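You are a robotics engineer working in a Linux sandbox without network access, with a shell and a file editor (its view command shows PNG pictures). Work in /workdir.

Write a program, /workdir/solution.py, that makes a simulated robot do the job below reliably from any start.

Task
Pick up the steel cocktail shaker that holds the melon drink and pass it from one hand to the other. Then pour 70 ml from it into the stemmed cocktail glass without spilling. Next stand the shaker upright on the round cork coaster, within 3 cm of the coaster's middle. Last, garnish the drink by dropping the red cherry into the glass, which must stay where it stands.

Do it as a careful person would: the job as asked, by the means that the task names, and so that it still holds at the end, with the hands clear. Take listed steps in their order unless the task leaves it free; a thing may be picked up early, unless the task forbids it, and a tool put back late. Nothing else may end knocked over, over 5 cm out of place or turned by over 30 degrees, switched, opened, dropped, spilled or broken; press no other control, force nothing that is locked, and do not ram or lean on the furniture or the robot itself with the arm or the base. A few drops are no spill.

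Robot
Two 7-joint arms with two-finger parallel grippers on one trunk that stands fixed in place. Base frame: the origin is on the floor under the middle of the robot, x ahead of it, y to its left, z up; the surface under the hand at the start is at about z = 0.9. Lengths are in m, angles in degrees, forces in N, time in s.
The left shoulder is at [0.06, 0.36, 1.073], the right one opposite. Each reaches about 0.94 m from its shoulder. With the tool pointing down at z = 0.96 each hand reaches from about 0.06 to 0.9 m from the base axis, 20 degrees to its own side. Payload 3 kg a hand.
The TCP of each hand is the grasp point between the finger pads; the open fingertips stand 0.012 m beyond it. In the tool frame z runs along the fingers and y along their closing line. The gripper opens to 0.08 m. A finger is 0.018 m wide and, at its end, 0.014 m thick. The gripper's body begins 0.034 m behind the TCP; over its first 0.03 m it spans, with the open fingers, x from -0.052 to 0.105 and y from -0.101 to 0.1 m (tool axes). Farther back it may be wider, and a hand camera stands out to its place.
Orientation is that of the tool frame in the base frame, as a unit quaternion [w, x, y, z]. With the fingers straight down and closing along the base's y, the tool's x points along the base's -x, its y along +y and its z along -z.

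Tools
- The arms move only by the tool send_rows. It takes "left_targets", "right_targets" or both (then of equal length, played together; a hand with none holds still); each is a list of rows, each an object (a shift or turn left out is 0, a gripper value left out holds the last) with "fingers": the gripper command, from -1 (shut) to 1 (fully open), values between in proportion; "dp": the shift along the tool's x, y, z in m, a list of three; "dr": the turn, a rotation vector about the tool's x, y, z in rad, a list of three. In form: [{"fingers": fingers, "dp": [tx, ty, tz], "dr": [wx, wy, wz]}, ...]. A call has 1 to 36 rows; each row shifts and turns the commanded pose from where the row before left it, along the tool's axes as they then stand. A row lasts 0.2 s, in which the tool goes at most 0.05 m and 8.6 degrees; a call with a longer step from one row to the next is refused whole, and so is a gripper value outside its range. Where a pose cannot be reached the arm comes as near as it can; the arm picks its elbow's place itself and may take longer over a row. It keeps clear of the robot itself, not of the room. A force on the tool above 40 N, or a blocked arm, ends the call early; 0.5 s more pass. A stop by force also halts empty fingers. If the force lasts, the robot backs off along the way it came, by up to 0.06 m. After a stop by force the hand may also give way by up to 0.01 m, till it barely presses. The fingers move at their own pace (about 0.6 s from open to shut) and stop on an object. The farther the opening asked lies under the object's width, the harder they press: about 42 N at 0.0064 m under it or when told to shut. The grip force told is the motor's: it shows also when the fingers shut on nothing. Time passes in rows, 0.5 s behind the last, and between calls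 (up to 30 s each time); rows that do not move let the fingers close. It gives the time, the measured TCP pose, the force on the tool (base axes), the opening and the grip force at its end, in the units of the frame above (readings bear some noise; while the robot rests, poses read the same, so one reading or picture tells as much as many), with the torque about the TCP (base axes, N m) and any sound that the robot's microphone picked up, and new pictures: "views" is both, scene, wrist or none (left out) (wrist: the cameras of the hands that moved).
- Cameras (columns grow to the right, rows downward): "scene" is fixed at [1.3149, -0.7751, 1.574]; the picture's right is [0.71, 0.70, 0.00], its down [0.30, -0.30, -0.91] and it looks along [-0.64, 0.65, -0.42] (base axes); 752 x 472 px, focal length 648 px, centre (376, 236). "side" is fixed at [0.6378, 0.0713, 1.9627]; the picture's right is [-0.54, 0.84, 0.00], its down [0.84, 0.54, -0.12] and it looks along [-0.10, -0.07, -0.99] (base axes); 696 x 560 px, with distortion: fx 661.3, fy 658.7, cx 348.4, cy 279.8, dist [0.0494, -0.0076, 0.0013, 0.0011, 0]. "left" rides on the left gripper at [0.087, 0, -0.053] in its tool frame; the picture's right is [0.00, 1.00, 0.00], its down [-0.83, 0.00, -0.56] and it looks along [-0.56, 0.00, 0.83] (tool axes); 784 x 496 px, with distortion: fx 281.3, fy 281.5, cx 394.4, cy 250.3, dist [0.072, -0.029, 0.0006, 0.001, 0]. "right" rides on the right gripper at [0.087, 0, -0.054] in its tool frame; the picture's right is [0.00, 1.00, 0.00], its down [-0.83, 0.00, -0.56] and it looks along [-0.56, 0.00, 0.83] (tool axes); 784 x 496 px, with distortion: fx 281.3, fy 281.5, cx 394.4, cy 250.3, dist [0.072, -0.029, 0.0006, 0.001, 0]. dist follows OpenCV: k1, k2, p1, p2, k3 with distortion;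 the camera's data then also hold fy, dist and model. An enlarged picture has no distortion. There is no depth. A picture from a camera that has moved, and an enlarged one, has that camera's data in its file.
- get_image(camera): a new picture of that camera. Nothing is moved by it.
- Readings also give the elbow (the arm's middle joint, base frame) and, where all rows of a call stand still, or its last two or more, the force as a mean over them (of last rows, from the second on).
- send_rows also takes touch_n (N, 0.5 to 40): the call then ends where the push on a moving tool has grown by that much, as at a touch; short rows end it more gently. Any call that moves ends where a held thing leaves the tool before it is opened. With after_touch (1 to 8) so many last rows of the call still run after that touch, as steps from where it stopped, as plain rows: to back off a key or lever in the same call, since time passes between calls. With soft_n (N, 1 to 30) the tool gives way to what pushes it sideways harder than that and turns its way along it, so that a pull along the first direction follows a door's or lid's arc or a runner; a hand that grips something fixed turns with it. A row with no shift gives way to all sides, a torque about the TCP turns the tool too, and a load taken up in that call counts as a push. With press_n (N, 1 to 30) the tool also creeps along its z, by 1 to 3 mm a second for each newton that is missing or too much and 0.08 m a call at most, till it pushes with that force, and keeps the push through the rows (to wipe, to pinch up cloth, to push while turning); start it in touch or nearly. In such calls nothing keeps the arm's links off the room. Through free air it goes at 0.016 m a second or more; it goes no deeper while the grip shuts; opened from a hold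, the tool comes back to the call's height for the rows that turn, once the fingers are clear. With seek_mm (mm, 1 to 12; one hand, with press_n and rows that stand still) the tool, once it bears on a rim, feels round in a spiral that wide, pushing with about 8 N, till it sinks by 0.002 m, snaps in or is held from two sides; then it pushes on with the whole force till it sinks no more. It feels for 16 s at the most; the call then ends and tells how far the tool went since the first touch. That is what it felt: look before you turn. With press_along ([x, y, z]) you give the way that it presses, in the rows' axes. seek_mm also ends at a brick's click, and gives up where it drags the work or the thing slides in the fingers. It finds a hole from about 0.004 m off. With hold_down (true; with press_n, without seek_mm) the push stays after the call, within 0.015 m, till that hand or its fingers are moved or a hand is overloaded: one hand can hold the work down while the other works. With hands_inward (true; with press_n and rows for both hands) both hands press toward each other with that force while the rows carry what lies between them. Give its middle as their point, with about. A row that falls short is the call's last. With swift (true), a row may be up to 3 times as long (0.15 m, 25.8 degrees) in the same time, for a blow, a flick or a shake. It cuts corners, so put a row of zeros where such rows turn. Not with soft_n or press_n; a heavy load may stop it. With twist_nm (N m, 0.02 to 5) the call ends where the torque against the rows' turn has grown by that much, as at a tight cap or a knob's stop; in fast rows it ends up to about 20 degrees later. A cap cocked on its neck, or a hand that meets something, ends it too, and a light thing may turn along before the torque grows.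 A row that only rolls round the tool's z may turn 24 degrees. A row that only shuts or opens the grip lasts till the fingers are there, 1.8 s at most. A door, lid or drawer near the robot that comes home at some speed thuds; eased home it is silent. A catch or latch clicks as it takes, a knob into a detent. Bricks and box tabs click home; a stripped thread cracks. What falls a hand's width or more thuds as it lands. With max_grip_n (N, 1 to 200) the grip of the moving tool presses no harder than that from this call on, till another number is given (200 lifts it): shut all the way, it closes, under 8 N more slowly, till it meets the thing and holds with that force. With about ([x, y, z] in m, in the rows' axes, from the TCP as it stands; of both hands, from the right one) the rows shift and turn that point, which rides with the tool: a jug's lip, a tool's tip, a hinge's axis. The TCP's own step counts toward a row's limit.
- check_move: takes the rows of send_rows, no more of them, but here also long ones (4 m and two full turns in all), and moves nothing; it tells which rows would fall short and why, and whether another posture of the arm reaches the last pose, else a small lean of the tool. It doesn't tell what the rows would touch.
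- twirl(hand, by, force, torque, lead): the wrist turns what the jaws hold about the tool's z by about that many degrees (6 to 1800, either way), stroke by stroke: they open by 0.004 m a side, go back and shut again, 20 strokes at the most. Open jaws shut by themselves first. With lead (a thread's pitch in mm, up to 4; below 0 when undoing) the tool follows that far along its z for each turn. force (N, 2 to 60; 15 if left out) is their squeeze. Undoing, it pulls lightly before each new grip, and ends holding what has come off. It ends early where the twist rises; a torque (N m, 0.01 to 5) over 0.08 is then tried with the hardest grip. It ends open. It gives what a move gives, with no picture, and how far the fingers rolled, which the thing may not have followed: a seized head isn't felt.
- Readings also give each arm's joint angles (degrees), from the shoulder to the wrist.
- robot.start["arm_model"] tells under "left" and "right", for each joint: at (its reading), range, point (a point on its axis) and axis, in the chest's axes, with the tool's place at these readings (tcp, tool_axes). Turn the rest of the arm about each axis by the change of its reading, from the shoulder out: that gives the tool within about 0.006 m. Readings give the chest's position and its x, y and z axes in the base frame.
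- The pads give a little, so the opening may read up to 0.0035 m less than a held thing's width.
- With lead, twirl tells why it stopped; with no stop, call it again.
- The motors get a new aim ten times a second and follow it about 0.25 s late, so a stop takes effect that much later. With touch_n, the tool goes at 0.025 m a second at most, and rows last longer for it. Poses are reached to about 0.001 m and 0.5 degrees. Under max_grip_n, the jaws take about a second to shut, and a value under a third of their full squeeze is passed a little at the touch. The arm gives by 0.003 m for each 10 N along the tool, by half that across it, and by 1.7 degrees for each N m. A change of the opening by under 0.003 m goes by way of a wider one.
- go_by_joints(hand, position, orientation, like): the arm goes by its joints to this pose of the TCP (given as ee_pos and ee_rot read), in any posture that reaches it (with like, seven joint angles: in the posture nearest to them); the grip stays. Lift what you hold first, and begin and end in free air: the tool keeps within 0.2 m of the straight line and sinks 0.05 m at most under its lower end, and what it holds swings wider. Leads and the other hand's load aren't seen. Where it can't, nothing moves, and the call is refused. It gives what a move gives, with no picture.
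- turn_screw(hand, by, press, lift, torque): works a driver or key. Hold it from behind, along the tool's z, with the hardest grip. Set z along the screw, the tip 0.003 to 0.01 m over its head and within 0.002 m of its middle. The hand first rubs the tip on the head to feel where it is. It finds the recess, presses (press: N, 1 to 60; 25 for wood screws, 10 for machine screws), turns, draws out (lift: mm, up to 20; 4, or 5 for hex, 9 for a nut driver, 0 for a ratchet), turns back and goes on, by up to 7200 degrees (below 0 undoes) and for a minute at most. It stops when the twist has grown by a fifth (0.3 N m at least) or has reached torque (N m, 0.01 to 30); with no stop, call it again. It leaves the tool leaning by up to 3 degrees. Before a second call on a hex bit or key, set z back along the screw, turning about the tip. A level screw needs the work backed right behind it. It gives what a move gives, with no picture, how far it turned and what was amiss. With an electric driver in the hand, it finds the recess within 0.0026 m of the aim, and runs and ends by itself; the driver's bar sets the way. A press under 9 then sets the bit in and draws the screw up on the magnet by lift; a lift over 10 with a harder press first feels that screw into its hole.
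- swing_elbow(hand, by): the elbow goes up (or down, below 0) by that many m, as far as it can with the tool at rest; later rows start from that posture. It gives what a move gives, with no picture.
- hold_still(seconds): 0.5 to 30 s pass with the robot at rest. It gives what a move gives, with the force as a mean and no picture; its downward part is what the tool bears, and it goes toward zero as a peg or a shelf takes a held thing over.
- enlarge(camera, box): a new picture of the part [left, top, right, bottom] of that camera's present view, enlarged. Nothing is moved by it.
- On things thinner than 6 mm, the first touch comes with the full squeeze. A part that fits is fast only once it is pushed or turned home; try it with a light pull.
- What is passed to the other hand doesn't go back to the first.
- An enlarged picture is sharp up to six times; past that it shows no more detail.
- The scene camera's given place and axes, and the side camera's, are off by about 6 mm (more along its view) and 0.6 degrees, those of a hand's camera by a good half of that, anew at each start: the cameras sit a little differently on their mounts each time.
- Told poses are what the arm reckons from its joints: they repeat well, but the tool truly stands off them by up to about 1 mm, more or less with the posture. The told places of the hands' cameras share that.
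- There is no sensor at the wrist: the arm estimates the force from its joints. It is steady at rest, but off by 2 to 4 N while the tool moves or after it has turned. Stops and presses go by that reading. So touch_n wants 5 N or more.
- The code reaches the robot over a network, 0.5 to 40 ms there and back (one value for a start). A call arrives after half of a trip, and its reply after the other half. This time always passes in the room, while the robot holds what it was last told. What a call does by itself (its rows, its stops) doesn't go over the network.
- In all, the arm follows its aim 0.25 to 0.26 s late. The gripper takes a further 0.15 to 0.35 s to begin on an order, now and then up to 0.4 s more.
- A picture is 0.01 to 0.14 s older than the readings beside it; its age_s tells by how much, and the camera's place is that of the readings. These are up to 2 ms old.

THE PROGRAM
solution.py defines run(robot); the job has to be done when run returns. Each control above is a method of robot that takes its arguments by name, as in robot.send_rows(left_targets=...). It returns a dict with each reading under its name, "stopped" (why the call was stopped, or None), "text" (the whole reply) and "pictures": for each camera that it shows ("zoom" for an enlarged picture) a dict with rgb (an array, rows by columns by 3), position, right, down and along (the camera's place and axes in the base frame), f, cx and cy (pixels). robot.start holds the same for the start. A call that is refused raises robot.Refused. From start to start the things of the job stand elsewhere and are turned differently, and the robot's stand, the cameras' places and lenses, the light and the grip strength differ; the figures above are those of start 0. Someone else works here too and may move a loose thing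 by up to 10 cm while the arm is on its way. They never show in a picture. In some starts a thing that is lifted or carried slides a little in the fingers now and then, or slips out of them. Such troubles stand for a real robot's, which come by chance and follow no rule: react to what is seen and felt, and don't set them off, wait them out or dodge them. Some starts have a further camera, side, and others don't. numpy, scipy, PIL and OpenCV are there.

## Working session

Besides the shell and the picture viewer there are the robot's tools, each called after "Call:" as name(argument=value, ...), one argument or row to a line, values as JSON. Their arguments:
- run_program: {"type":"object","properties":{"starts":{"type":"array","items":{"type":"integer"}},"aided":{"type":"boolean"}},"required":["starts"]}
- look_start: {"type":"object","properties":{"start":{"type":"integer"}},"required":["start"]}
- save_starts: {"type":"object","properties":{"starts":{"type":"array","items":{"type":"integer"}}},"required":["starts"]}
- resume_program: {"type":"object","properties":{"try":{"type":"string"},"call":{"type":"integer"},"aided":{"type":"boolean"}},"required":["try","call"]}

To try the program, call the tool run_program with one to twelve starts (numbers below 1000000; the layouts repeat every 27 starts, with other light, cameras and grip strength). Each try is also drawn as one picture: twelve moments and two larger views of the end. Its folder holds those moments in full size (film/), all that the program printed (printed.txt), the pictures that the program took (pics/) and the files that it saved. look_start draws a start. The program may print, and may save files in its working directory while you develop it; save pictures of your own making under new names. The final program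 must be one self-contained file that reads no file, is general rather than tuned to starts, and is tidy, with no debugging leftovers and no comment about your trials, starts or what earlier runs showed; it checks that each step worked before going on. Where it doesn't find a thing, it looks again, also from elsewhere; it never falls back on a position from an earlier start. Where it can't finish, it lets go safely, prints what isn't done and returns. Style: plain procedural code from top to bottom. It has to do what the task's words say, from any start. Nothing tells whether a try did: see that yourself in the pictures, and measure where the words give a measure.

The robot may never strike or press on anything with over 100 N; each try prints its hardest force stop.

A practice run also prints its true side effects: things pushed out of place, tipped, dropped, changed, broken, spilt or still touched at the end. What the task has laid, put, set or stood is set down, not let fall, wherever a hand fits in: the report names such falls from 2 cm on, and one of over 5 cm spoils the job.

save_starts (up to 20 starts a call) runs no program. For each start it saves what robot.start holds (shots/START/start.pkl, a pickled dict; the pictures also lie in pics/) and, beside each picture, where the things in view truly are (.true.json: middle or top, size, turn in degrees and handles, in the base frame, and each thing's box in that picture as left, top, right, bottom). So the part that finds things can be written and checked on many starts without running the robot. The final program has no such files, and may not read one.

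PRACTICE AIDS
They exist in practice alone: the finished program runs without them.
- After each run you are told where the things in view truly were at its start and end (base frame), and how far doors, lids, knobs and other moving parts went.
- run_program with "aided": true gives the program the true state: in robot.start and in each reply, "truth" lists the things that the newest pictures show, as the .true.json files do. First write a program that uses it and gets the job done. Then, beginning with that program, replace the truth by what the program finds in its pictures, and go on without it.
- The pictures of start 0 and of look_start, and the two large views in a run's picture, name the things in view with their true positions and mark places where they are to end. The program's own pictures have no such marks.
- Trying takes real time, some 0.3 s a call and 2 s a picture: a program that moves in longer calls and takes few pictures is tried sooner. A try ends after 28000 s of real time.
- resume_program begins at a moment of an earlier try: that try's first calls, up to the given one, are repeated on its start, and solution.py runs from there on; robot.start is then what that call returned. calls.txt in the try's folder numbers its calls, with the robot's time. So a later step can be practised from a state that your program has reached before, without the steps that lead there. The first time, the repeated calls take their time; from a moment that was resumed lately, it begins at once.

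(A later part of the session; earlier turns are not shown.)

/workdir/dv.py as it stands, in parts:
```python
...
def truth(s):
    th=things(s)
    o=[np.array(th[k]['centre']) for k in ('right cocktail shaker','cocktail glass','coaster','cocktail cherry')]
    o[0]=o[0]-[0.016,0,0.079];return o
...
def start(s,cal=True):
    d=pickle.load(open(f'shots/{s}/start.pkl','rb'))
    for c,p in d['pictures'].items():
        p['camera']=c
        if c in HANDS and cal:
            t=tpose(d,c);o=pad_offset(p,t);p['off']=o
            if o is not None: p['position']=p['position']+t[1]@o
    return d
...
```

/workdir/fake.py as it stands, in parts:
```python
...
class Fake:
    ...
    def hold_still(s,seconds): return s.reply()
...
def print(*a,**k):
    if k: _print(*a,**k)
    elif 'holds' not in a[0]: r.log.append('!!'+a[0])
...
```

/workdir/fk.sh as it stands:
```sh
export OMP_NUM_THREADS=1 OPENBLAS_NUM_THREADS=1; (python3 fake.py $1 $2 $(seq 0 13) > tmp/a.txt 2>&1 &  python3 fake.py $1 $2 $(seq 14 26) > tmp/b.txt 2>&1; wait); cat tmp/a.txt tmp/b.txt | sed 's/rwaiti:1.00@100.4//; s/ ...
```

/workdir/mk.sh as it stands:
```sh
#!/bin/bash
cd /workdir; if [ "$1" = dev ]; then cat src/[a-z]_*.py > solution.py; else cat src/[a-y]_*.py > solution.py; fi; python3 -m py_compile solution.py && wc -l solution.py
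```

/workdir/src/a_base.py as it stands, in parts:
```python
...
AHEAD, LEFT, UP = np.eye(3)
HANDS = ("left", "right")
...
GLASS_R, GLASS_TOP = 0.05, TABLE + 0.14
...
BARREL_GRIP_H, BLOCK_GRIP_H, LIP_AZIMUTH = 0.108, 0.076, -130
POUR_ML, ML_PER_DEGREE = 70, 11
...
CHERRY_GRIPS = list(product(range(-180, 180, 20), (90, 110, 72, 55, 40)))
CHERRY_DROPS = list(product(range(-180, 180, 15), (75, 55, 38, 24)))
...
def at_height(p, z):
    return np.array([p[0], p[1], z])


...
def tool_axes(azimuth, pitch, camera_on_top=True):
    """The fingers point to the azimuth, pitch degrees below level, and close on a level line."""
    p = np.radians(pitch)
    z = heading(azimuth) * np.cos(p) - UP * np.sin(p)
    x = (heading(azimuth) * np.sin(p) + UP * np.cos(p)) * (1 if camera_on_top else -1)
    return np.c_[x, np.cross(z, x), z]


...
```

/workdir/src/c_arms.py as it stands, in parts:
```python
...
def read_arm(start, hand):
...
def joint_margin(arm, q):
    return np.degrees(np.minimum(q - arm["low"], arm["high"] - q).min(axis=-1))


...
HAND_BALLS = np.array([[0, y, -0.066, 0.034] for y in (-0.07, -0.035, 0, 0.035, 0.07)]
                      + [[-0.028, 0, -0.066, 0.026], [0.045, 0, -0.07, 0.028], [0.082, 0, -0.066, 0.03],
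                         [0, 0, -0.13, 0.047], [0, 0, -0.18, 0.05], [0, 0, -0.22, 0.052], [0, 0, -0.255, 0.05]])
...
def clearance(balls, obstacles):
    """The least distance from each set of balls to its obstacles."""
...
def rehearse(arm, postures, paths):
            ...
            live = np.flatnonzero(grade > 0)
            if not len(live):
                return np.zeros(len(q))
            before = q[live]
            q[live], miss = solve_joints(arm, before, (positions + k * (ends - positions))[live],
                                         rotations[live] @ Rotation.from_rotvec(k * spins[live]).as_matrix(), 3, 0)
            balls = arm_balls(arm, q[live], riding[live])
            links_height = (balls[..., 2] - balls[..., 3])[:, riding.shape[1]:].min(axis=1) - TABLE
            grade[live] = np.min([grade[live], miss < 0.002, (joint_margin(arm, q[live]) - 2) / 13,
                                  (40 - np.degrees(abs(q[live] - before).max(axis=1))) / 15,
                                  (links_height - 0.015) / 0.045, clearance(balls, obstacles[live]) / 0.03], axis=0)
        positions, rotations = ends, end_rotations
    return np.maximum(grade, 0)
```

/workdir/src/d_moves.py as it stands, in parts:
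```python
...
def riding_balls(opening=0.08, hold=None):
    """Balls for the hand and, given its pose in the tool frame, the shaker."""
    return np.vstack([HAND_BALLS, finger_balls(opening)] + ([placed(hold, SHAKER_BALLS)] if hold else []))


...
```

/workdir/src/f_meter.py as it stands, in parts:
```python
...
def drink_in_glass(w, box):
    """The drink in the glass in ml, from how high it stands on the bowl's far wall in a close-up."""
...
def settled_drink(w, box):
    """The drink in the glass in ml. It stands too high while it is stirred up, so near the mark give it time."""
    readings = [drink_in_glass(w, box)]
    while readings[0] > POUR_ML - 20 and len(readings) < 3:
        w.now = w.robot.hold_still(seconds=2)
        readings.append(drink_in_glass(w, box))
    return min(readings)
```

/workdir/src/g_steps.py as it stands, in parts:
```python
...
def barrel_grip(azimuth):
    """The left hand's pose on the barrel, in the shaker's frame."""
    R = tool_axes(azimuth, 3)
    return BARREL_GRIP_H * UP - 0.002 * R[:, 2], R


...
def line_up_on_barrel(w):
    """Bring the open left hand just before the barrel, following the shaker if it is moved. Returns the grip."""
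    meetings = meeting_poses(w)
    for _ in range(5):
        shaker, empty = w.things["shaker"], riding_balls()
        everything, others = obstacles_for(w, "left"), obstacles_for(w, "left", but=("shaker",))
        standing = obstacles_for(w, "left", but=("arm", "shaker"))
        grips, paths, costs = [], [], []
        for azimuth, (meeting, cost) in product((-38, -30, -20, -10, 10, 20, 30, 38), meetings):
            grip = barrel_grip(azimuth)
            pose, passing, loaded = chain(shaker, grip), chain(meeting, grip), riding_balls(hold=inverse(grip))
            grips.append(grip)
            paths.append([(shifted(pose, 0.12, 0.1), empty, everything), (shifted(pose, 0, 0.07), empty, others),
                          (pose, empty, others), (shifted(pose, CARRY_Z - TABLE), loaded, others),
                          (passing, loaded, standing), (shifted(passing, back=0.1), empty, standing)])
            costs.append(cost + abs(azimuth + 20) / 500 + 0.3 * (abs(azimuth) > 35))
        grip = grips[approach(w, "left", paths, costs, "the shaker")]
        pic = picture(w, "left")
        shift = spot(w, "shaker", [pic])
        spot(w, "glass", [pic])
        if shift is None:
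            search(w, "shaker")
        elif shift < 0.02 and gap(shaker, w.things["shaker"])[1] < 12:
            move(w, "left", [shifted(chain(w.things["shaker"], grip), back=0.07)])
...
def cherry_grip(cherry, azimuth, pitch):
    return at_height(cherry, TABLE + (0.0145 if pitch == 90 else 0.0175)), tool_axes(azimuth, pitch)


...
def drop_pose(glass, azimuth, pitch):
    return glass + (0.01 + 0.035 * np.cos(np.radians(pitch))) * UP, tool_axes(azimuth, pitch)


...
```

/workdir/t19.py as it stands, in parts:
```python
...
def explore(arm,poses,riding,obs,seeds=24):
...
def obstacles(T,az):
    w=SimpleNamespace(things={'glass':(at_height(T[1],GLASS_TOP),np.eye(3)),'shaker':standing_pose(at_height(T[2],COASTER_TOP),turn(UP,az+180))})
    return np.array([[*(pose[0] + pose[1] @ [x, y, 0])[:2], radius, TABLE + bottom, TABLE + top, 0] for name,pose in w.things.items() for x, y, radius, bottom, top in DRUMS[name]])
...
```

View /workdir/runs/018_start131/film.png

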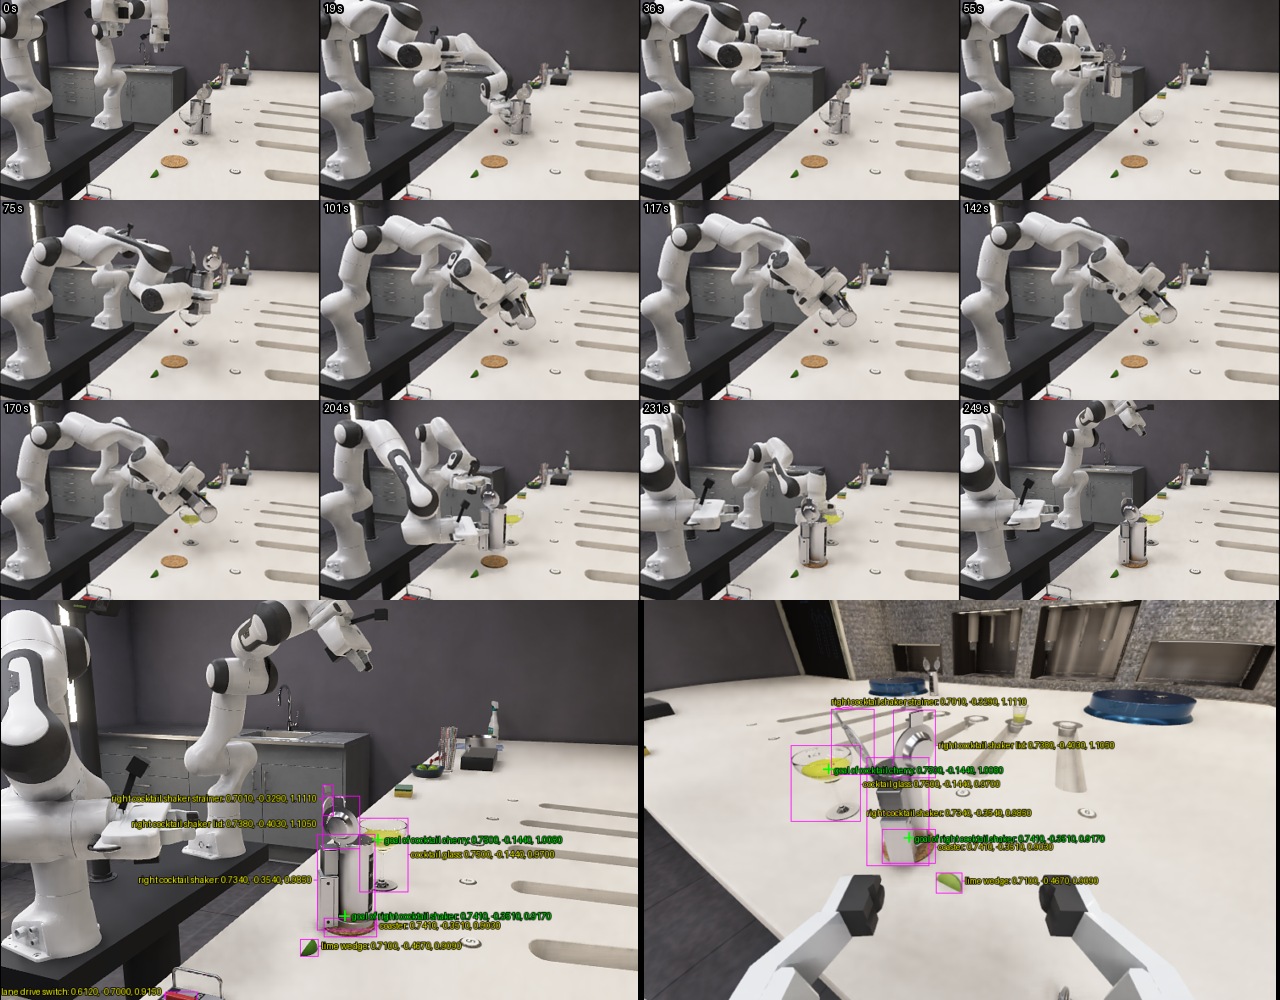

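```bash
cd /workdir; head -52 runs/018_start131/printed.txt | cut -c1-215; echo; head -24 runs/018_start122/printed.txt | cut -c1-200
```

```text
  SPOT #0 shaker ['scene', 'right', 'left', 'side'] shift 0.0 [ 0.7598 -0.0015  0.9   ] -0.6 ERR [ 0.8 -0.5]
  SPOT #0 glass ['scene', 'right', 'left', 'side'] shift 0.0 [ 0.7472 -0.1446  1.04  ] 0.0 ERR [-0.8 -1.6]
  SPOT #0 coaster ['scene', 'right', 'left', 'side'] shift 0.0 [ 0.739 -0.352  0.906] 0.0 ERR [-1. -1.]
  SPOT #0 cherry ['scene', 'right', 'left', 'side'] shift 0.0 [ 0.6518 -0.0461  0.91  ] 0.0 ERR [ 0.8 -0.1]
   #1 7s send r18 [ 0.5  -0.3   1.28] [ -9  -8 -11 119  72 116  64] F [-0.5, -2.8, -0.7] w 0.08 0.1  
  PLAN right its waiting place: 1.00 az 100 pitch 4
   #2 13s send l24 [0.664 0.063 1.134] [ 17   5   8 120 155  34  20] F [-3.9, 1.1, 0.4] w 0.08 0.2  
  PLAN left the shaker: 0.21 az -39 pitch 3
  SPOT #3 shaker ['left'] shift 0.0022 [ 0.7617 -0.0025  0.9   ] -0.1 ERR [ 2.7 -1.5]
  SPOT #3 glass ['left'] shift 0.0015 [ 0.7485 -0.1438  1.04  ] 0.0 ERR [ 0.5 -0.8]
   #4 16s send l4 [0.69  0.041 1.013] [ 18  20   7 118 161  47  10] F [-3.9, 2.5, 0.3] w 0.08 0.1  
  SPOT #5 shaker ['left'] shift 0.0018 [ 0.7605 -0.0012  0.9   ] -0.5 ERR [ 1.5 -0.2]
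   #6 19s send l7 [0.742 0.    1.006] [ 20  31   7 102 161  40  10] F [-4.8, 0.6, 0.8] w 0.08 0.1  
   #7 21s send l1 [0.743 0.    1.006] [ 20  31   7 102 161  40  10] F [-3.9, 0.2, 0.4] w 0.0663 34.1  
   #8 23s send l4 [0.743 0.001 1.04 ] [ 19  28   8 102 160  38  12] F [-3.9, 0.4, 0.7] w 0.0671 34.0  
  HOLD #9 ['left'] sup 0.71 tcp [-0.0004 -0.0012  0.1356] pitch 0.8 mid [0.7579 0.0042 0.9826] tilt 1.9 yaw -87.3 {'centre': [0.756, 0.002, 0.981], 'yaw': -88.0, 'tilt': 3, 'foot_top_z': [0.9, 1.063]}
   #10 25s send l13 [0.742 0.001 1.039] [ 19  28   8 102 160  38  12] F [-1.7, 2.1, 2.8] w 0.0667 34.0 STOP stopped in row 4 (left hand): the force on the tool changed by as much as was asked; the commanded pose now
   #11 26s send l1 [0.743 0.001 1.038] [ 19  28   8 102 160  38  12] F [-2.5, 3.4, -0.8] w 0.08 0.0  
   #12 27s send l5 [0.684 0.048 1.041] [ 17  16   8 119 159  44  12] F [-1.1, 2.2, -0.2] w 0.08 0.1  
   #13 30s send l9 [0.684 0.047 1.33 ] [ 18   2  12  98 130  12  49] F [-1.4, 1.8, -0.2] w 0.08 0.1  
   #14 36s go_b l0 [ 0.641 -0.018  1.33 ] [ 51   4  -8 100 -96  56 -75] F [5.1, -1.8, 0.1] w 0.08 0.0  
   #15 39s send l8 [ 0.642 -0.017  1.134] [  50   14   -6  113 -108   61  -49] F [5.9, -1.9, 2.9] w 0.08 0.1  
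  PLAN left the shaker: 0.06 az 13 pitch 3
  SPOT #16 shaker ['left'] shift 0.0036 [0.7567 0.0015 0.9   ] 2.5 ERR [2.7 0.5]
  SPOT #16 glass ['left'] shift 0.0017 [ 0.7501 -0.1446  1.04  ] 0.0 ERR [ 2.1 -1.6]
   #17 42s send l4 [ 0.67  -0.014  1.011] [  48   28   -7  109 -114   62  -37] F [7.0, -2.0, 2.0] w 0.08 0.0  
  SPOT #18 shaker ['left'] shift 0.002 [0.7547 0.0018 0.9   ] 2.1 ERR [0.7 0.8]
   #19 45s send l7 [0.736 0.    1.007] [  44   34   -8   99 -116   56  -38] F [4.9, -2.6, 2.2] w 0.08 0.1  
   #20 46s send l1 [0.736 0.    1.007] [  44   34   -8   99 -116   56  -38] F [4.2, -1.8, 2.1] w 0.0667 34.6  
   #21 48s send l4 [0.737 0.001 1.038] [  44   31   -8   99 -115   55  -41] F [6.7, -2.2, -3.0] w 0.0667 34.2  
  HOLD #22 ['left'] sup 0.80 tcp [-0.0016 -0.0005  0.107 ] pitch 3.5 mid [0.7545 0.0017 1.0105] tilt 0.5 yaw -88.7 {'centre': [0.754, 0.001, 1.01], 'yaw': -88.0, 'tilt': 0, 'foot_top_z': [0.931, 1.09]}
   #23 51s send l8 [0.737 0.001 1.183] [  42   21   -8   96 -108   50  -57] F [5.3, -2.2, -6.6] w 0.0663 32.3  
  HOLD #24 ['left'] sup 0.78 tcp [-0.0017 -0.0006  0.1076] pitch 0.0 mid [0.7535 0.0007 1.154 ] tilt 2.8 yaw -90.6 {'centre': [0.754, 0.0, 1.154], 'yaw': -91.0, 'tilt': 3, 'foot_top_z': [1.071, 1.236]}
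   #25 52s send l1 [ 0.732 -0.001  1.183] [  43   20   -8   98 -111   52  -54] F [8.0, -1.9, -3.8] w 0.0663 33.0  
  PLAN left the right hand: 1.00 az -17 pitch 0
   #26 54s send l10 [0.498 0.001 1.182] [  52  -16   -7  140 -137   44  -36] F [6.0, -2.2, -4.2] w 0.0663 32.3  
   #27 56s send r1 [ 0.5  -0.3   1.28] [ -9  -8 -11 119  72 116  64] F [-1.5, -2.4, -0.4] w 0.0659 0.0  
  HOLD #28 ['left'] sup 0.78 tcp [-0.0026 -0.0012  0.1106] pitch -4.5 mid [ 0.5128 -0.0068  1.1489] tilt 4.5 yaw -120.2 {'centre': [0.513, -0.008, 1.148], 'yaw': -120.0, 'tilt': 5, 'foot_top_z': [1.065, 1.232]}
   #29 57s send l2 [0.497 0.    1.186] [  52  -16   -6  141 -140   49  -33] F [6.9, -1.9, -4.0] w 0.0663 32.3  
   #30 60s send r9 [ 0.609 -0.064  1.157] [  7  53   7  48  66 135  70] F [-1.5, -1.5, 0.6] w 0.0659 0.1  
  HOLD #32 ['left', 'right'] sup 0.70 tcp [-0.0027 -0.0009  0.1106] pitch -4.4 mid [ 0.5134 -0.0081  1.1547] tilt 0.2 yaw -120.6 {'centre': [0.513, -0.009, 1.154], 'yaw': -120.0, 'tilt': 0, 'foot_top_z': [1.074, 1.2
   #33 63s send r9 [ 0.54  -0.023  1.152] [ 11  36   7  76  62 126  59] F [-1.1, -2.0, -0.1] w 0.0659 0.1  
   #34 65s send r1 [ 0.539 -0.024  1.152] [ 11  36   7  77  62 126  58] F [-2.5, -3.1, 0.1] w 0.0421 33.8  
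   #35 66s send l1 [0.497 0.    1.186] [  52  -16   -6  141 -140   49  -33] F [6.3, -1.4, 2.6] w 0.08 0.1  
   #36 68s send l6 [0.425 0.022 1.18 ] [  53  -28   -1  153 -133   52  -37] F [4.2, -2.9, 1.1] w 0.08 0.0  
   #37 70s send l6 [0.378 0.158 1.326] [  41  -62   -8  156 -120   22  -67] F [7.2, -1.6, 1.6] w 0.08 0.1  
  HOLD #38 ['right'] sup 0.59 tcp [ 0.0447 -0.0003  0.0762] pitch 5.3 mid [ 0.515  -0.0084  1.1538] tilt 0.5 yaw -120.7 {'centre': [0.514, -0.008, 1.153], 'yaw': -120.0, 'tilt': 0, 'foot_top_z': [1.073, 1.232]}
  PLAN right the glass: 0.90 az 75 pitch 5
   #39 75s send r15 [ 0.803 -0.279  1.152] [-4 32 -7 83 91 84 66] F [-2.3, -2.2, -1.2] w 0.0417 33.7  
   #40 78s send l13 [ 0.586 -0.068  1.13 ] [  58    6  -18  117 -149   29  -24] F [6.1, -2.8, 0.7] w 0.08 0.1  
  PLAN left a place to look from: 1.00 az -25 pitch 8
  SPOT #41 glass ['left'] shift 0.0003 [ 0.7499 -0.1443  1.04  ] 0.0 ERR [-0.1 -0.3]

  SPOT #0 shaker ['scene', 'right', 'left', 'side'] shift 0.0 [0.671  0.5659 0.9   ] 0.6 ERR [ 2.  -1.1]
  SPOT #0 glass ['scene', 'right', 'left', 'side'] shift None None None ERR None
  SPOT #0 coaster ['scene', 'right', 'left', 'side'] shift 0.0 [ 0.607 -0.115  0.906] 0.0 ERR [ 1. -4.]
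  SPOT #0 cherry ['scene', 'right', 'left', 'side'] shift 0.0 [0.6988 0.2042 0.91  ] 0.0 ERR [ 0.8 -3.8]
  SPOT #4 glass ['scene', 'right', 'left', 'side'] shift None None None ERR None
   #5 9s send l25 [0.469 0.284 1.209] [ -9 -52  17 159  95  31  88] F [-1.4, -2.5, 1.4] w 0.0799 0.1  
  PLAN left a place to look from: 0.96 az -30 pitch 21
  SPOT #6 glass ['left'] shift 0.0 [0.7762 0.1713 1.04  ] 0.0 ERR [-1.8  0.3]
   #7 14s send r18 [ 0.5  -0.3   1.28] [  2  -8 -22 119  72 114  64] F [-8.5, 0.7, 0.2] w 0.0799 0.1  
  PLAN right its waiting place: 1.00 az 100 pitch 4
   #8 18s send l12 [0.558 0.6   1.134] [-23  -9 -17 140 107  64  45] F [-1.2, -2.7, 0.7] w 0.0799 0.0  
  PLAN left the shaker: 0.97 az -19 pitch 3
  SPOT #9 shaker ['left'] shift 0.002 [0.6691 0.5667 0.9   ] 0.4 ERR [ 0.1 -0.3]
  SPOT #9 glass ['left'] shift None [0.7762 0.1713 1.04  ] 0.0 ERR [-1.8  0.3]
   #10 20s send l4 [0.585 0.59  1.012] [-23   9 -17 138 117  73  30] F [-1.7, -2.5, 1.9] w 0.0799 0.1  
  SPOT #11 shaker ['left'] shift 0.001 [0.6701 0.5663 0.9   ] -0.1 ERR [ 1.1 -0.7]
   #12 23s send l8 [0.652 0.567 1.008] [-19  15 -13 130 123  68  32] F [-2.1, -2.2, 0.1] w 0.0799 0.0  
   #13 25s send l1 [0.652 0.568 1.008] [-19  15 -13 130 123  68  32] F [-1.5, -2.5, 0.2] w 0.0673 41.3  
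   #14 26s send l4 [0.653 0.567 1.038] [-19  12 -13 130 121  66  34] F [-1.7, -2.8, -4.7] w 0.0673 40.9  
  HOLD #15 ['left'] sup 0.77 tcp [-0.0007  0.0013  0.1077] pitch 3.7 mid [0.6701 0.5656 1.0093] tilt 0.5 yaw -89.8 {'centre': [0.67, 0.566, 1.009], 'yaw': -90.0, 'tilt': 0, 'foot_top_z': [0.93, 1.089]
   #16 29s send l8 [0.652 0.567 1.183] [-17  -3 -12 126 112  55  50] F [-2.4, -2.3, -3.8] w 0.0673 40.8  
  HOLD #17 ['left'] sup 0.76 tcp [-0.0013  0.0015  0.1076] pitch 3.6 mid [0.669  0.5654 1.1544] tilt 0.5 yaw -89.4 {'centre': [0.669, 0.566, 1.154], 'yaw': -90.0, 'tilt': 0, 'foot_top_z': [1.075, 1.23
   #18 30s send l1 [0.653 0.568 1.183] [-17  -3 -12 126 112  55  51] F [-2.8, -1.2, -4.2] w 0.0673 41.0  
  PLAN left the right hand: 1.00 az -96 pitch 4
```

```bash
cd /workdir; python3 - <<'E'
def rep(f,a,b,n=1):
    s=open(f).read(); assert s.count(a)==n,(f,a,s.count(a)); open(f,'w').write(s.replace(a,b))
rep('src/c_arms.py','(joint_margin(arm, q[live]) - 2) / 13','(joint_margin(arm, q[live]) - 1) / 10')
rep('src/c_arms.py','(links_height - 0.015) / 0.045, clearance(balls, obstacles[live]) / 0.03], axis=0)','(links_height - 0.015) / 0.045, (clearance(balls, obstacles[live]) - 0.003) / 0.027], axis=0)')
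rep('src/g_steps.py','''in the shaker's frame."""
    R = tool_axes(azimuth, 3)
    return BARREL_GRIP_H * UP - 0.002 * R[:, 2], R''','''in the shaker's frame. From far aside it stops short of the block."""
    R = tool_axes(azimuth, 3)
    return BARREL_GRIP_H * UP - (0.002 if abs(azimuth) < 40 else 0.005) * R[:, 2], R''')
rep('src/g_steps.py','(-38, -30, -20, -10, 10, 20, 30, 38)','(-42, -38, -30, -20, -10, 10, 20, 30, 38, 42)')
rep('src/g_steps.py','0.3 * (abs(azimuth) > 35))','max(abs(azimuth) - 30, 0) / 30)')
rep('src/f_meter.py','''    readings = [drink_in_glass(w, box)]
    while readings[0] > POUR_ML - 20 and len(readings) < 3:
        w.now = w.robot.hold_still(seconds=2)
        readings.append(drink_in_glass(w, box))
    return min(readings)
''','''    reading = drink_in_glass(w, box)
    if reading < POUR_ML - 20:
        return reading
    w.now = w.robot.hold_still(seconds=2.5)
    return drink_in_glass(w, box)
''')
E
cat > fs.sh <<'E'
bash fk.sh $1 $2 | awk '{printf "%s %s ",$1,($2 ~ /\[/ ? $2 $3 $4 : ""); f=0; for(i=2;i<=NF;i++) {if($i ~ /<|!!/) f=1; if(f || $i ~ /:0\.[0-5]|GJ|rch/) printf "%s ",$i}; print ""}' | grep -E ":|GJ|<|rch" | cut -c1-260
E
bash fs.sh 0 0; echo; bash fs.sh 0.1 1; echo; bash fs.sh 0.1 2
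```

```text
14  lcherr:0.37@-180/70 

3 1[-0.05-0.02]lshake:0.81@-42/3 
11 2[0.050.08]lshake:0.97@-20/3 
16 3[0.03-0.06] rcherr@140/72 GJr 
18 3[-0.06-0.02]lshake:0.97@-20/3 
22 0[-0.010.07]lshake:0.86@42/3 
23 2[0.050.08]lshake:0.75@-42/3 

1 1[0.070.04]lshake:0.96@-30/3 
3 2[-0.010.08]lshake:0.81@-42/3 
13 1[0.05-0.05] <the left hand has no clear way to the cherry> <the left hand has no clear way to the cherry> <the left hand has no clear way to the cherry> !!Not done: the garnish; the left hand has no clear way to the cherry. 134s cpu13 
16 2[-0.010.08]lshake:0.85@30/3 
18 2[-0.03-0.06]lshake:0.97@-20/3 
22 3[-0.080.02]lshake:0.96@30/3 
23 1[-0.08-0.01]lshake:0.75@-42/3 
24 1[0.05-0.05] <the left hand has no clear way to the glass> <the left hand has no clear way to the glass> <the left hand has no clear way to the glass> !!Not done: the garnish; the left hand has no clear way to the glass. lthe c@-80/72 158s cpu11 
```

```bash
cd /workdir; cat > t24.py <<'E'
from t19 import *
for n,az,dg in ((13,60,(0.05,-0.05)),(24,50,(0.05,-0.05))):
    T=truth(n);T[1][:2]+=dg;d=start(n,False);obs=obstacles(T,az)
    print(n,'glass',T[1][:2],'coaster',T[2][:2],'cherry',T[3][:2])
    for h in HANDS:
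        arm=read_arm(d,h)
        gr=CHERRY_GRIPS
        g,parts,q=explore(arm,[cherry_grip(T[3],*x) for x in gr],riding_balls(0.045),obs)
        for k in np.argsort(-g)[:2]:
            if g[k]>0: print('  grip',h,np.array(gr[k]),round(g[k],2),parts[k][1:].round(1),q[k].round())
        gr=CHERRY_DROPS
        g,parts,q=explore(arm,[drop_pose(at_height(T[1],GLASS_TOP),*x) for x in gr],HAND_BALLS,obs)
        for k in np.argsort(-g)[:2]:
            if g[k]>0: print('  drop',h,np.array(gr[k]),round(g[k],2),parts[k][1:].round(1),q[k].round())
E
python3 t24.py; ./mk.sh dev
```

```text
13 glass [0.84  0.164] coaster [0.685 0.073] cherry [0.669 0.32 ]
  grip left [-180   90] 1.06 [3.5 1.1 3.4 1.7] [-117.  -47.  112.  110.   51.   61.  -28.]
  grip left [-180  110] 1.06 [3.4 1.1 3.5 4.3] [ 15.  17. -11. 128.   5.  15.   0.]
  drop left [-90  55] 1.06 [1.3 1.1 1.4 4.7] [ -8.  58.  35.  41.   5.  79. 100.]
  drop left [-90  38] 1.06 [2.6 1.1 1.1 5. ] [ 7. 53. -9. 47. 60. 84. 83.]
  grip right [60 40] 0.18 [1.2 0.2 0.9 0.6] [  25.   82.   52.   45.  -57.   21. -177.]
  grip right [40 40] 0.18 [1.8 0.2 2.8 2.9] [  63.   73.  -27.   49.   30.   13. -180.]
24 glass [ 0.89  -0.133] coaster [ 0.644 -0.033] cherry [0.807 0.158]
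  grip left [-180   90] 1.07 [3.4 1.1 4.2 2.2] [18. 53. -5. 61.  4. 66. 13.]
  grip left [-180  110] 1.07 [4.3 1.1 3.6 1.6] [23. 41. -8. 87. -0. 33. 18.]
  grip right [20 40] 0.17 [0.2 0.2 1.2 0.3] [  64.   94.  -82.   45.   90.   31. -182.]
  drop right [30 38] 1.07 [1.4 1.1 1.1 1.2] [ -31.   78.   84.   71.  -90.   38. -164.]
  drop right [60 38] 1.07 [1.5 1.1 1.1 2.6] [ 21.  49. -20.  59.  70.  54.  98.]
1538 solution.py
```

Call:
run_program(
  starts=[108,109,110,113,114,116,117,118,119,121,123,125],
  aided=true,
)

```text
start 108: the program ran to its end; ended at 203 s after 141 calls; force stops 0; side effects: none; picture: runs/019_start108/film.png
truly, at the start (base frame, m): right cocktail shaker middle [0.682, 0.238, 0.979], turned -90.0 degrees; cocktail glass middle [0.772, 0.073, 0.97], turned -81.0 degrees; coaster middle [0.638, -0.175, 0.903], turned 19.0 degrees; cocktail cherry middle [0.55, 0.15, 0.91], turned -37.0 degrees; right cocktail shaker lid middle [0.703, 0.282, 1.099], turned to 102.1 degrees (shut 0.0, open 104.0); right cocktail shaker strainer middle [0.697, 0.201, 1.105], turned to 102.0 degrees (shut 0.0, open 104.0)
truly, at the end (base frame, m): right cocktail shaker middle [0.63, -0.177, 0.985], turned 130.0 degrees; cocktail glass middle [0.772, 0.073, 0.97], turned -81.0 degrees; coaster middle [0.638, -0.175, 0.903], turned 19.0 degrees; cocktail cherry middle [0.771, 0.059, 1.004], turned 30.0 degrees; right cocktail shaker lid middle [0.642, -0.223, 1.105], turned to 99.6 degrees (shut 0.0, open 104.0); right cocktail shaker strainer middle [0.594, -0.158, 1.111], turned to 102.7 degrees (shut 0.0, open 104.0); third lane button middle [0.92, 0.289, 0.9], slid to -0.0 (shut 0.0, open 0.003); lane drive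 switch middle [0.612, -0.65, 0.915], turned to 90.0 degrees (shut 0.0, open 90.0); fourth lane button middle [0.926, -0.004, 0.9], slid to -0.0 (shut 0.0, open 0.003); lime wedge middle [0.761, -0.3, 0.909], turned -90.0 degrees
truly, parts that move: right cocktail shaker lid turns from 0 (shut) to 104 (open) degrees: 102.1 at the start, 99.3 to 102.6 on the way, 99.6 at the end; right cocktail shaker strainer turns from 0 (shut) to 104 (open) degrees: 102 at the start, 102 to 102.7 on the way, 102.7 at the end; third lane button slides from 0 (shut) to 3 (open) mm: -0 at the start, -0 to -0 on the way, -0 at the end; fourth lane button slides from 0 (shut) to 3 (open) mm: -0 at the start, -0 to -0 on the way, -0 at the end; fifth lane button slides from 0 (shut) to 3 (open) mm: -0 at the start, -0 to -0 on the way, -0 at the end; lane drive switch turns from 0 (shut) to 90 (open) degrees: 90 at the start, 90 to 90 on the way, 90 at the end
95  0.984] [  8   7   1 143 143  60  17] F [-0.7, 0.4, -4.9] w 0.0419 38.2 STOP stopped in row 11 (right hand): the force on the tool changed by as much as was asked; the commanded pose now lies on the row's line, as far along as the tool got 
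   #117 173s send r1 [ 0.607 -0.195  0.984] [  8   6   1 143 143  58  18] F [0.2, 1.0, -1.6] w 0.0699 0.0  
   #118 174s send r5 [ 0.55  -0.243  0.991] [  5  -3  -2 155 137  62  19] F [1.1, 0.5, -3.2] w 0.0699 0.1  
  RING left (array([ 0.637, -0.17 ,  0.906]), 0.40536102652549744)
  RING right (array([ 0.635, -0.174,  0.906]), 0.4211593568325043)
   #121 178s send l8 [0.564 0.205 1.19 ] [  6 -13  -8 134  86  72  61] F [-4.2, 0.6, 5.9] w 0.0801 0.1  
   #122 180s send r8 [ 0.473 -0.426  1.152] [-12 -35 -18 159  90  62  54] F [0.0, 0.4, -3.2] w 0.0699 0.0  
   #123 182s send l1 [0.564 0.205 1.19 ] [  6 -13  -8 134  86  72  61] F [-4.6, 0.7, 5.7] w 0.0499 0.0  
   #124 185s send l14 [0.547 0.144 1.116] [  8  -5  16 117   2  67 103] F [-4.2, 0.6, -0.1] w 0.0499 0.1  
  PLAN left the cherry: 1.00 az -100 pitch 90
  SPOT #125 cherry ['left'] shift 0.0082 [0.5492 0.1514 0.91  ] 0.0 ERR [-0.8  1.4]
   #126 187s send l7 [0.548 0.151 0.963] [  8   6  16 129  -2  46 104] F [-3.0, 1.8, 1.4] w 0.0499 0.0  
  SPOT #127 cherry ['left'] shift 0.0011 [0.5482 0.1509 0.91  ] 0.0 ERR [-1.8  0.9]
   #128 189s send l7 [0.548 0.152 0.914] [  8  11  15 131  -5  39 106] F [-2.4, 0.1, 1.8] w 0.0499 0.1  
   #129 192s send l1 [0.548 0.152 0.914] [  8  11  15 131  -5  39 106] F [-2.3, 0.2, 0.9] w 0.0182 13.4  
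   #130 193s send l4 [0.548 0.15  0.966] [  8   5  15 129  -2  46 105] F [-4.0, 1.0, 2.3] w 0.0182 13.5  
   #131 195s send l8 [0.548 0.151 1.115] [  8  -5  15 118   2  67 102] F [-2.9, 0.1, 0.5] w 0.0182 13.6  
   #132 198s send l9 [0.771 0.088 1.137] [12 51 14 34  4 95 96] F [-2.8, 1.6, 1.7] w 0.0182 13.0  
  PLAN left the glass: 1.00 az -105 pitch 75
  SPOT #133 glass ['left'] shift 0.0038 [0.7713 0.0726 1.04  ] 0.0 ERR [-0.7 -0.4]
   #134 200s send l7 [0.771 0.088 1.137] [12 51 14 34  4 95 96] F [-3.0, 1.8, 1.1] w 0.0182 12.9  
   #135 201s send l1 [0.771 0.088 1.137] [12 51 14 34  4 95 96] F [-2.9, 2.0, 1.3] w 0.0403 0.0  
   #136 201s send l4 [0.771 0.088 1.142] [13 56 14 24  3 99 96] F [-2.4, 2.0, 1.6] w 0.0403 0.1  
   #137 203s send l5 [0.773 0.221 1.19 ] [  0  46  16  33   3 102  87] F [-3.8, 0.0, 0.9] w 0.0403 0.0  
  SPOT #141 cherry ['scene', 'right', 'left', 'side'] shift None [0.5482 0.1509 0.91  ] 0.0 ERR [-222.8   91.9]

start 109: the program ran to its end; ended at 221 s after 147 calls; force stops 0; side effects: none; picture: runs/019_start109/film.png
truly, at the start (base frame, m): right cocktail shaker middle [0.749, 0.199, 0.979], turned -90.0 degrees; cocktail glass middle [0.763, -0.106, 0.97], turned 139.0 degrees; coaster middle [0.582, -0.23, 0.903], turned -128.0 degrees; cocktail cherry middle [0.648, -0.047, 0.91], turned -3.0 degrees; right cocktail shaker strainer middle [0.764, 0.162, 1.105], turned to 102.0 degrees (shut 0.0, open 104.0); right cocktail shaker lid middle [0.77, 0.243, 1.099], turned to 102.1 degrees (shut 0.0, open 104.0)
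truly, at the end (base frame, m): right cocktail shaker middle [0.576, -0.232, 0.985], turned 140.0 degrees; cocktail glass middle [0.763, -0.106, 0.97], turned 139.0 degrees; coaster middle [0.582, -0.23, 0.903], turned -128.0 degrees; right cocktail shaker lid middle [0.597, -0.276, 1.105], turned to 100.0 degrees (shut 0.0, open 104.0); right cocktail shaker strainer middle [0.537, -0.22, 1.111], turned to 102.9 degrees (shut 0.0, open 104.0); lime wedge middle [0.71, -0.433, 0.909], turned -90.0 degrees; lane drive switch middle [0.613, -0.75, 0.915], turned to 90.0 degrees (shut 0.0, open 90.0)
truly, parts that move: right cocktail shaker strainer turns from 0 (shut) to 104 (open) degrees: 102 at the start, 102 to 102.9 on the way, 102.9 at the end; right cocktail shaker lid turns from 0 (shut) to 104 (open) degrees: 102.1 at the start, 99.8 to 103.2 on the way, 100 at the end; third lane button slides from 0 (shut) to 3 (open) mm: -0 at the start, -0 to -0 on the way, -0 at the end; second lane button slides from 0 (shut) to 3 (open) mm: -0 at the start, -0 to -0 on the way, -0 at the end; fourth lane button slides from 0 (shut) to 3 (open) mm: -0 at the start, -0 to -0 on the way, -0 at the end; fifth lane button slides from 0 (shut) to 3 (open) mm: -0 at the start, -0 to -0 on the way, -0 at the end; lane drive switch turns from 0 (shut) to 90 (open) degrees: 90 at the start, 90 to 90 on the way, 90 at the end
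 23] F [1.4, -0.6, -2.9] w 0.042 25.9 STOP stopped in row 10 (right hand): the force on the tool changed by as much as was asked; the commanded pose now lies on the row's line, as far along as the tool got 
   #123 186s send r1 [ 0.559 -0.254  0.983] [  4   3  -8 150 121  71  23] F [1.1, -0.8, 0.0] w 0.07 0.0  
   #124 188s send r6 [ 0.51  -0.311  0.988] [ -2  -4 -13 158 110  75  24] F [0.9, -0.4, 1.3] w 0.07 0.1  
  RING left (array([ 0.58 , -0.224,  0.906]), 0.5318701267242432)
  RING right (array([ 0.581, -0.23 ,  0.906]), 0.42111167311668396)
   #127 191s send l8 [0.579 0.189 1.117] [  2   8  -7 126  90  97  46] F [0.0, 1.7, 0.4] w 0.0801 0.1  
   #128 193s send r8 [ 0.445 -0.508  1.146] [-19 -21 -30 148  74  86  52] F [1.1, -0.3, -1.2] w 0.07 0.1  
   #129 195s send l1 [0.579 0.19  1.116] [  2   8  -7 126  90  97  46] F [1.3, 3.2, 0.9] w 0.0501 0.1  
   #130 200s send l21 [ 0.632 -0.055  1.115] [ 39  21   0  86 -20  63  68] F [0.3, -1.4, 1.1] w 0.0501 0.2  
  PLAN left the cherry: 1.00 az -160 pitch 70
  SPOT #131 cherry ['left'] shift 0.0032 [ 0.6461 -0.0449  0.91  ] 0.0 ERR [-1.9  2.1]
   #132 202s send l7 [ 0.63  -0.05   0.964] [ 40  28  -1  98 -24  46  74] F [-0.4, -1.1, 1.3] w 0.0501 0.1  
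  SPOT #133 cherry ['left'] shift 0.0015 [ 0.6458 -0.0464  0.91  ] 0.0 ERR [-2.2  0.6]
   #134 204s send l7 [ 0.646 -0.046  0.917] [ 39  34  -2  97 -24  41  74] F [-1.0, -1.3, 0.8] w 0.0501 0.1  
   #135 206s send l1 [ 0.646 -0.046  0.917] [ 39  34  -2  97 -24  41  74] F [-1.0, -1.2, 1.0] w 0.0193 13.4  
   #136 207s send l4 [ 0.63  -0.053  0.965] [ 40  29  -1  97 -24  46  74] F [0.9, -0.1, -0.3] w 0.0193 13.9  
   #137 210s send l8 [ 0.63  -0.051  1.114] [ 39  21   1  88 -19  63  67] F [-0.9, -0.5, 0.2] w 0.0193 13.7  
   #138 214s send l16 [ 0.761 -0.064  1.139] [16 42 12 60 45 62 97] F [-0.7, 1.1, 0.3] w 0.0193 13.5  
  PLAN left the glass: 1.00 az -90 pitch 38
  SPOT #139 glass ['left'] shift 0.0022 [ 0.7616 -0.1052  1.04  ] 0.0 ERR [-1.4  0.8]
   #140 216s send l6 [ 0.761 -0.106  1.077] [19 49 13 58 44 57 96] F [0.6, 2.6, 0.4] w 0.0193 13.7  
   #141 217s send l1 [ 0.761 -0.106  1.077] [19 48 13 58 44 57 96] F [-0.4, 1.3, 1.2] w 0.0403 0.2  
   #142 218s send l4 [ 0.761 -0.067  1.138] [16 42 12 60 44 62 97] F [0.2, 1.6, 1.0] w 0.0403 0.0  
   #143 220s send l7 [0.761 0.093 1.319] [  4  40  11  37  43  90 106] F [-0.8, 2.5, 0.3] w 0.0403 0.1  
  SPOT #147 cherry ['scene', 'right', 'left', 'side'] shift None [ 0.6458 -0.0464  0.91  ] 0.0 ERR [-120.2   68.6]

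start 110: the program ran to its end; ended at 216 s after 150 calls; force stops 0; side effects: none; picture: runs/019_start110/film.png
truly, at the start (base frame, m): right cocktail shaker middle [0.652, 0.413, 0.979], turned -90.0 degrees; cocktail glass middle [0.84, 0.114, 0.97], turned -100.0 degrees; coaster middle [0.853, -0.189, 0.903], turned -112.0 degrees; cocktail cherry middle [0.763, 0.317, 0.91], turned 48.0 degrees; right cocktail shaker strainer middle [0.667, 0.376, 1.105], turned to 102.0 degrees (shut 0.0, open 104.0); right cocktail shaker lid middle [0.673, 0.457, 1.099], turned to 102.1 degrees (shut 0.0, open 104.0)
truly, at the end (base frame, m): right cocktail shaker middle [0.844, -0.19, 0.985], turned 121.0 degrees; cocktail glass middle [0.84, 0.114, 0.97], turned -100.0 degrees; coaster middle [0.853, -0.189, 0.903], turned -111.0 degrees; cocktail cherry middle [0.851, 0.114, 1.002], turned 81.0 degrees; right cocktail shaker lid middle [0.848, -0.238, 1.105], turned to 99.7 degrees (shut 0.0, open 104.0); lime wedge middle [0.76, -0.263, 0.909], turned -90.0 degrees; right cocktail shaker strainer middle [0.811, -0.166, 1.111], turned to 102.9 degrees (shut 0.0, open 104.0); third lane button middle [0.97, 0.289, 0.9], slid to -0.0 (shut 0.0, open 0.003); fifth lane button middle [1.009, -0.296, 0.9], slid to -0.0 (shut 0.0, open 0.003)
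truly, parts that move: right cocktail shaker strainer turns from 0 (shut) to 104 (open) degrees: 102 at the start, 102 to 102.9 on the way, 102.9 at the end; right cocktail shaker lid turns from 0 (shut) to 104 (open) degrees: 102.1 at the start, 99.4 to 102.7 on the way, 99.7 at the end; third lane button slides from 0 (shut) to 3 (open) mm: -0 at the start, -0 to -0 on the way, -0 at the end; second lane button slides from 0 (shut) to 3 (open) mm: -0 at the start, -0 to -0 on the way, -0 at the end; fourth lane button slides from 0 (shut) to 3 (open) mm: -0 at the start, -0 to -0 on the way, -0 at the end; fifth lane button slides from 0 (shut) to 3 (open) mm: -0 at the start, -0 to -0 on the way, -0 at the end; lane drive switch turns from 0 (shut) to 90 (open) degrees: 90 at the start, 90 to 90 on the way, 90 at the end
85] [ 14  34  -7 103 152  55  22] F [1.7, 0.7, -4.2] w 0.042 21.9 STOP stopped in row 12 (right hand): the force on the tool changed by as much as was asked; the commanded pose now lies on the row's line, as far along as the tool got 
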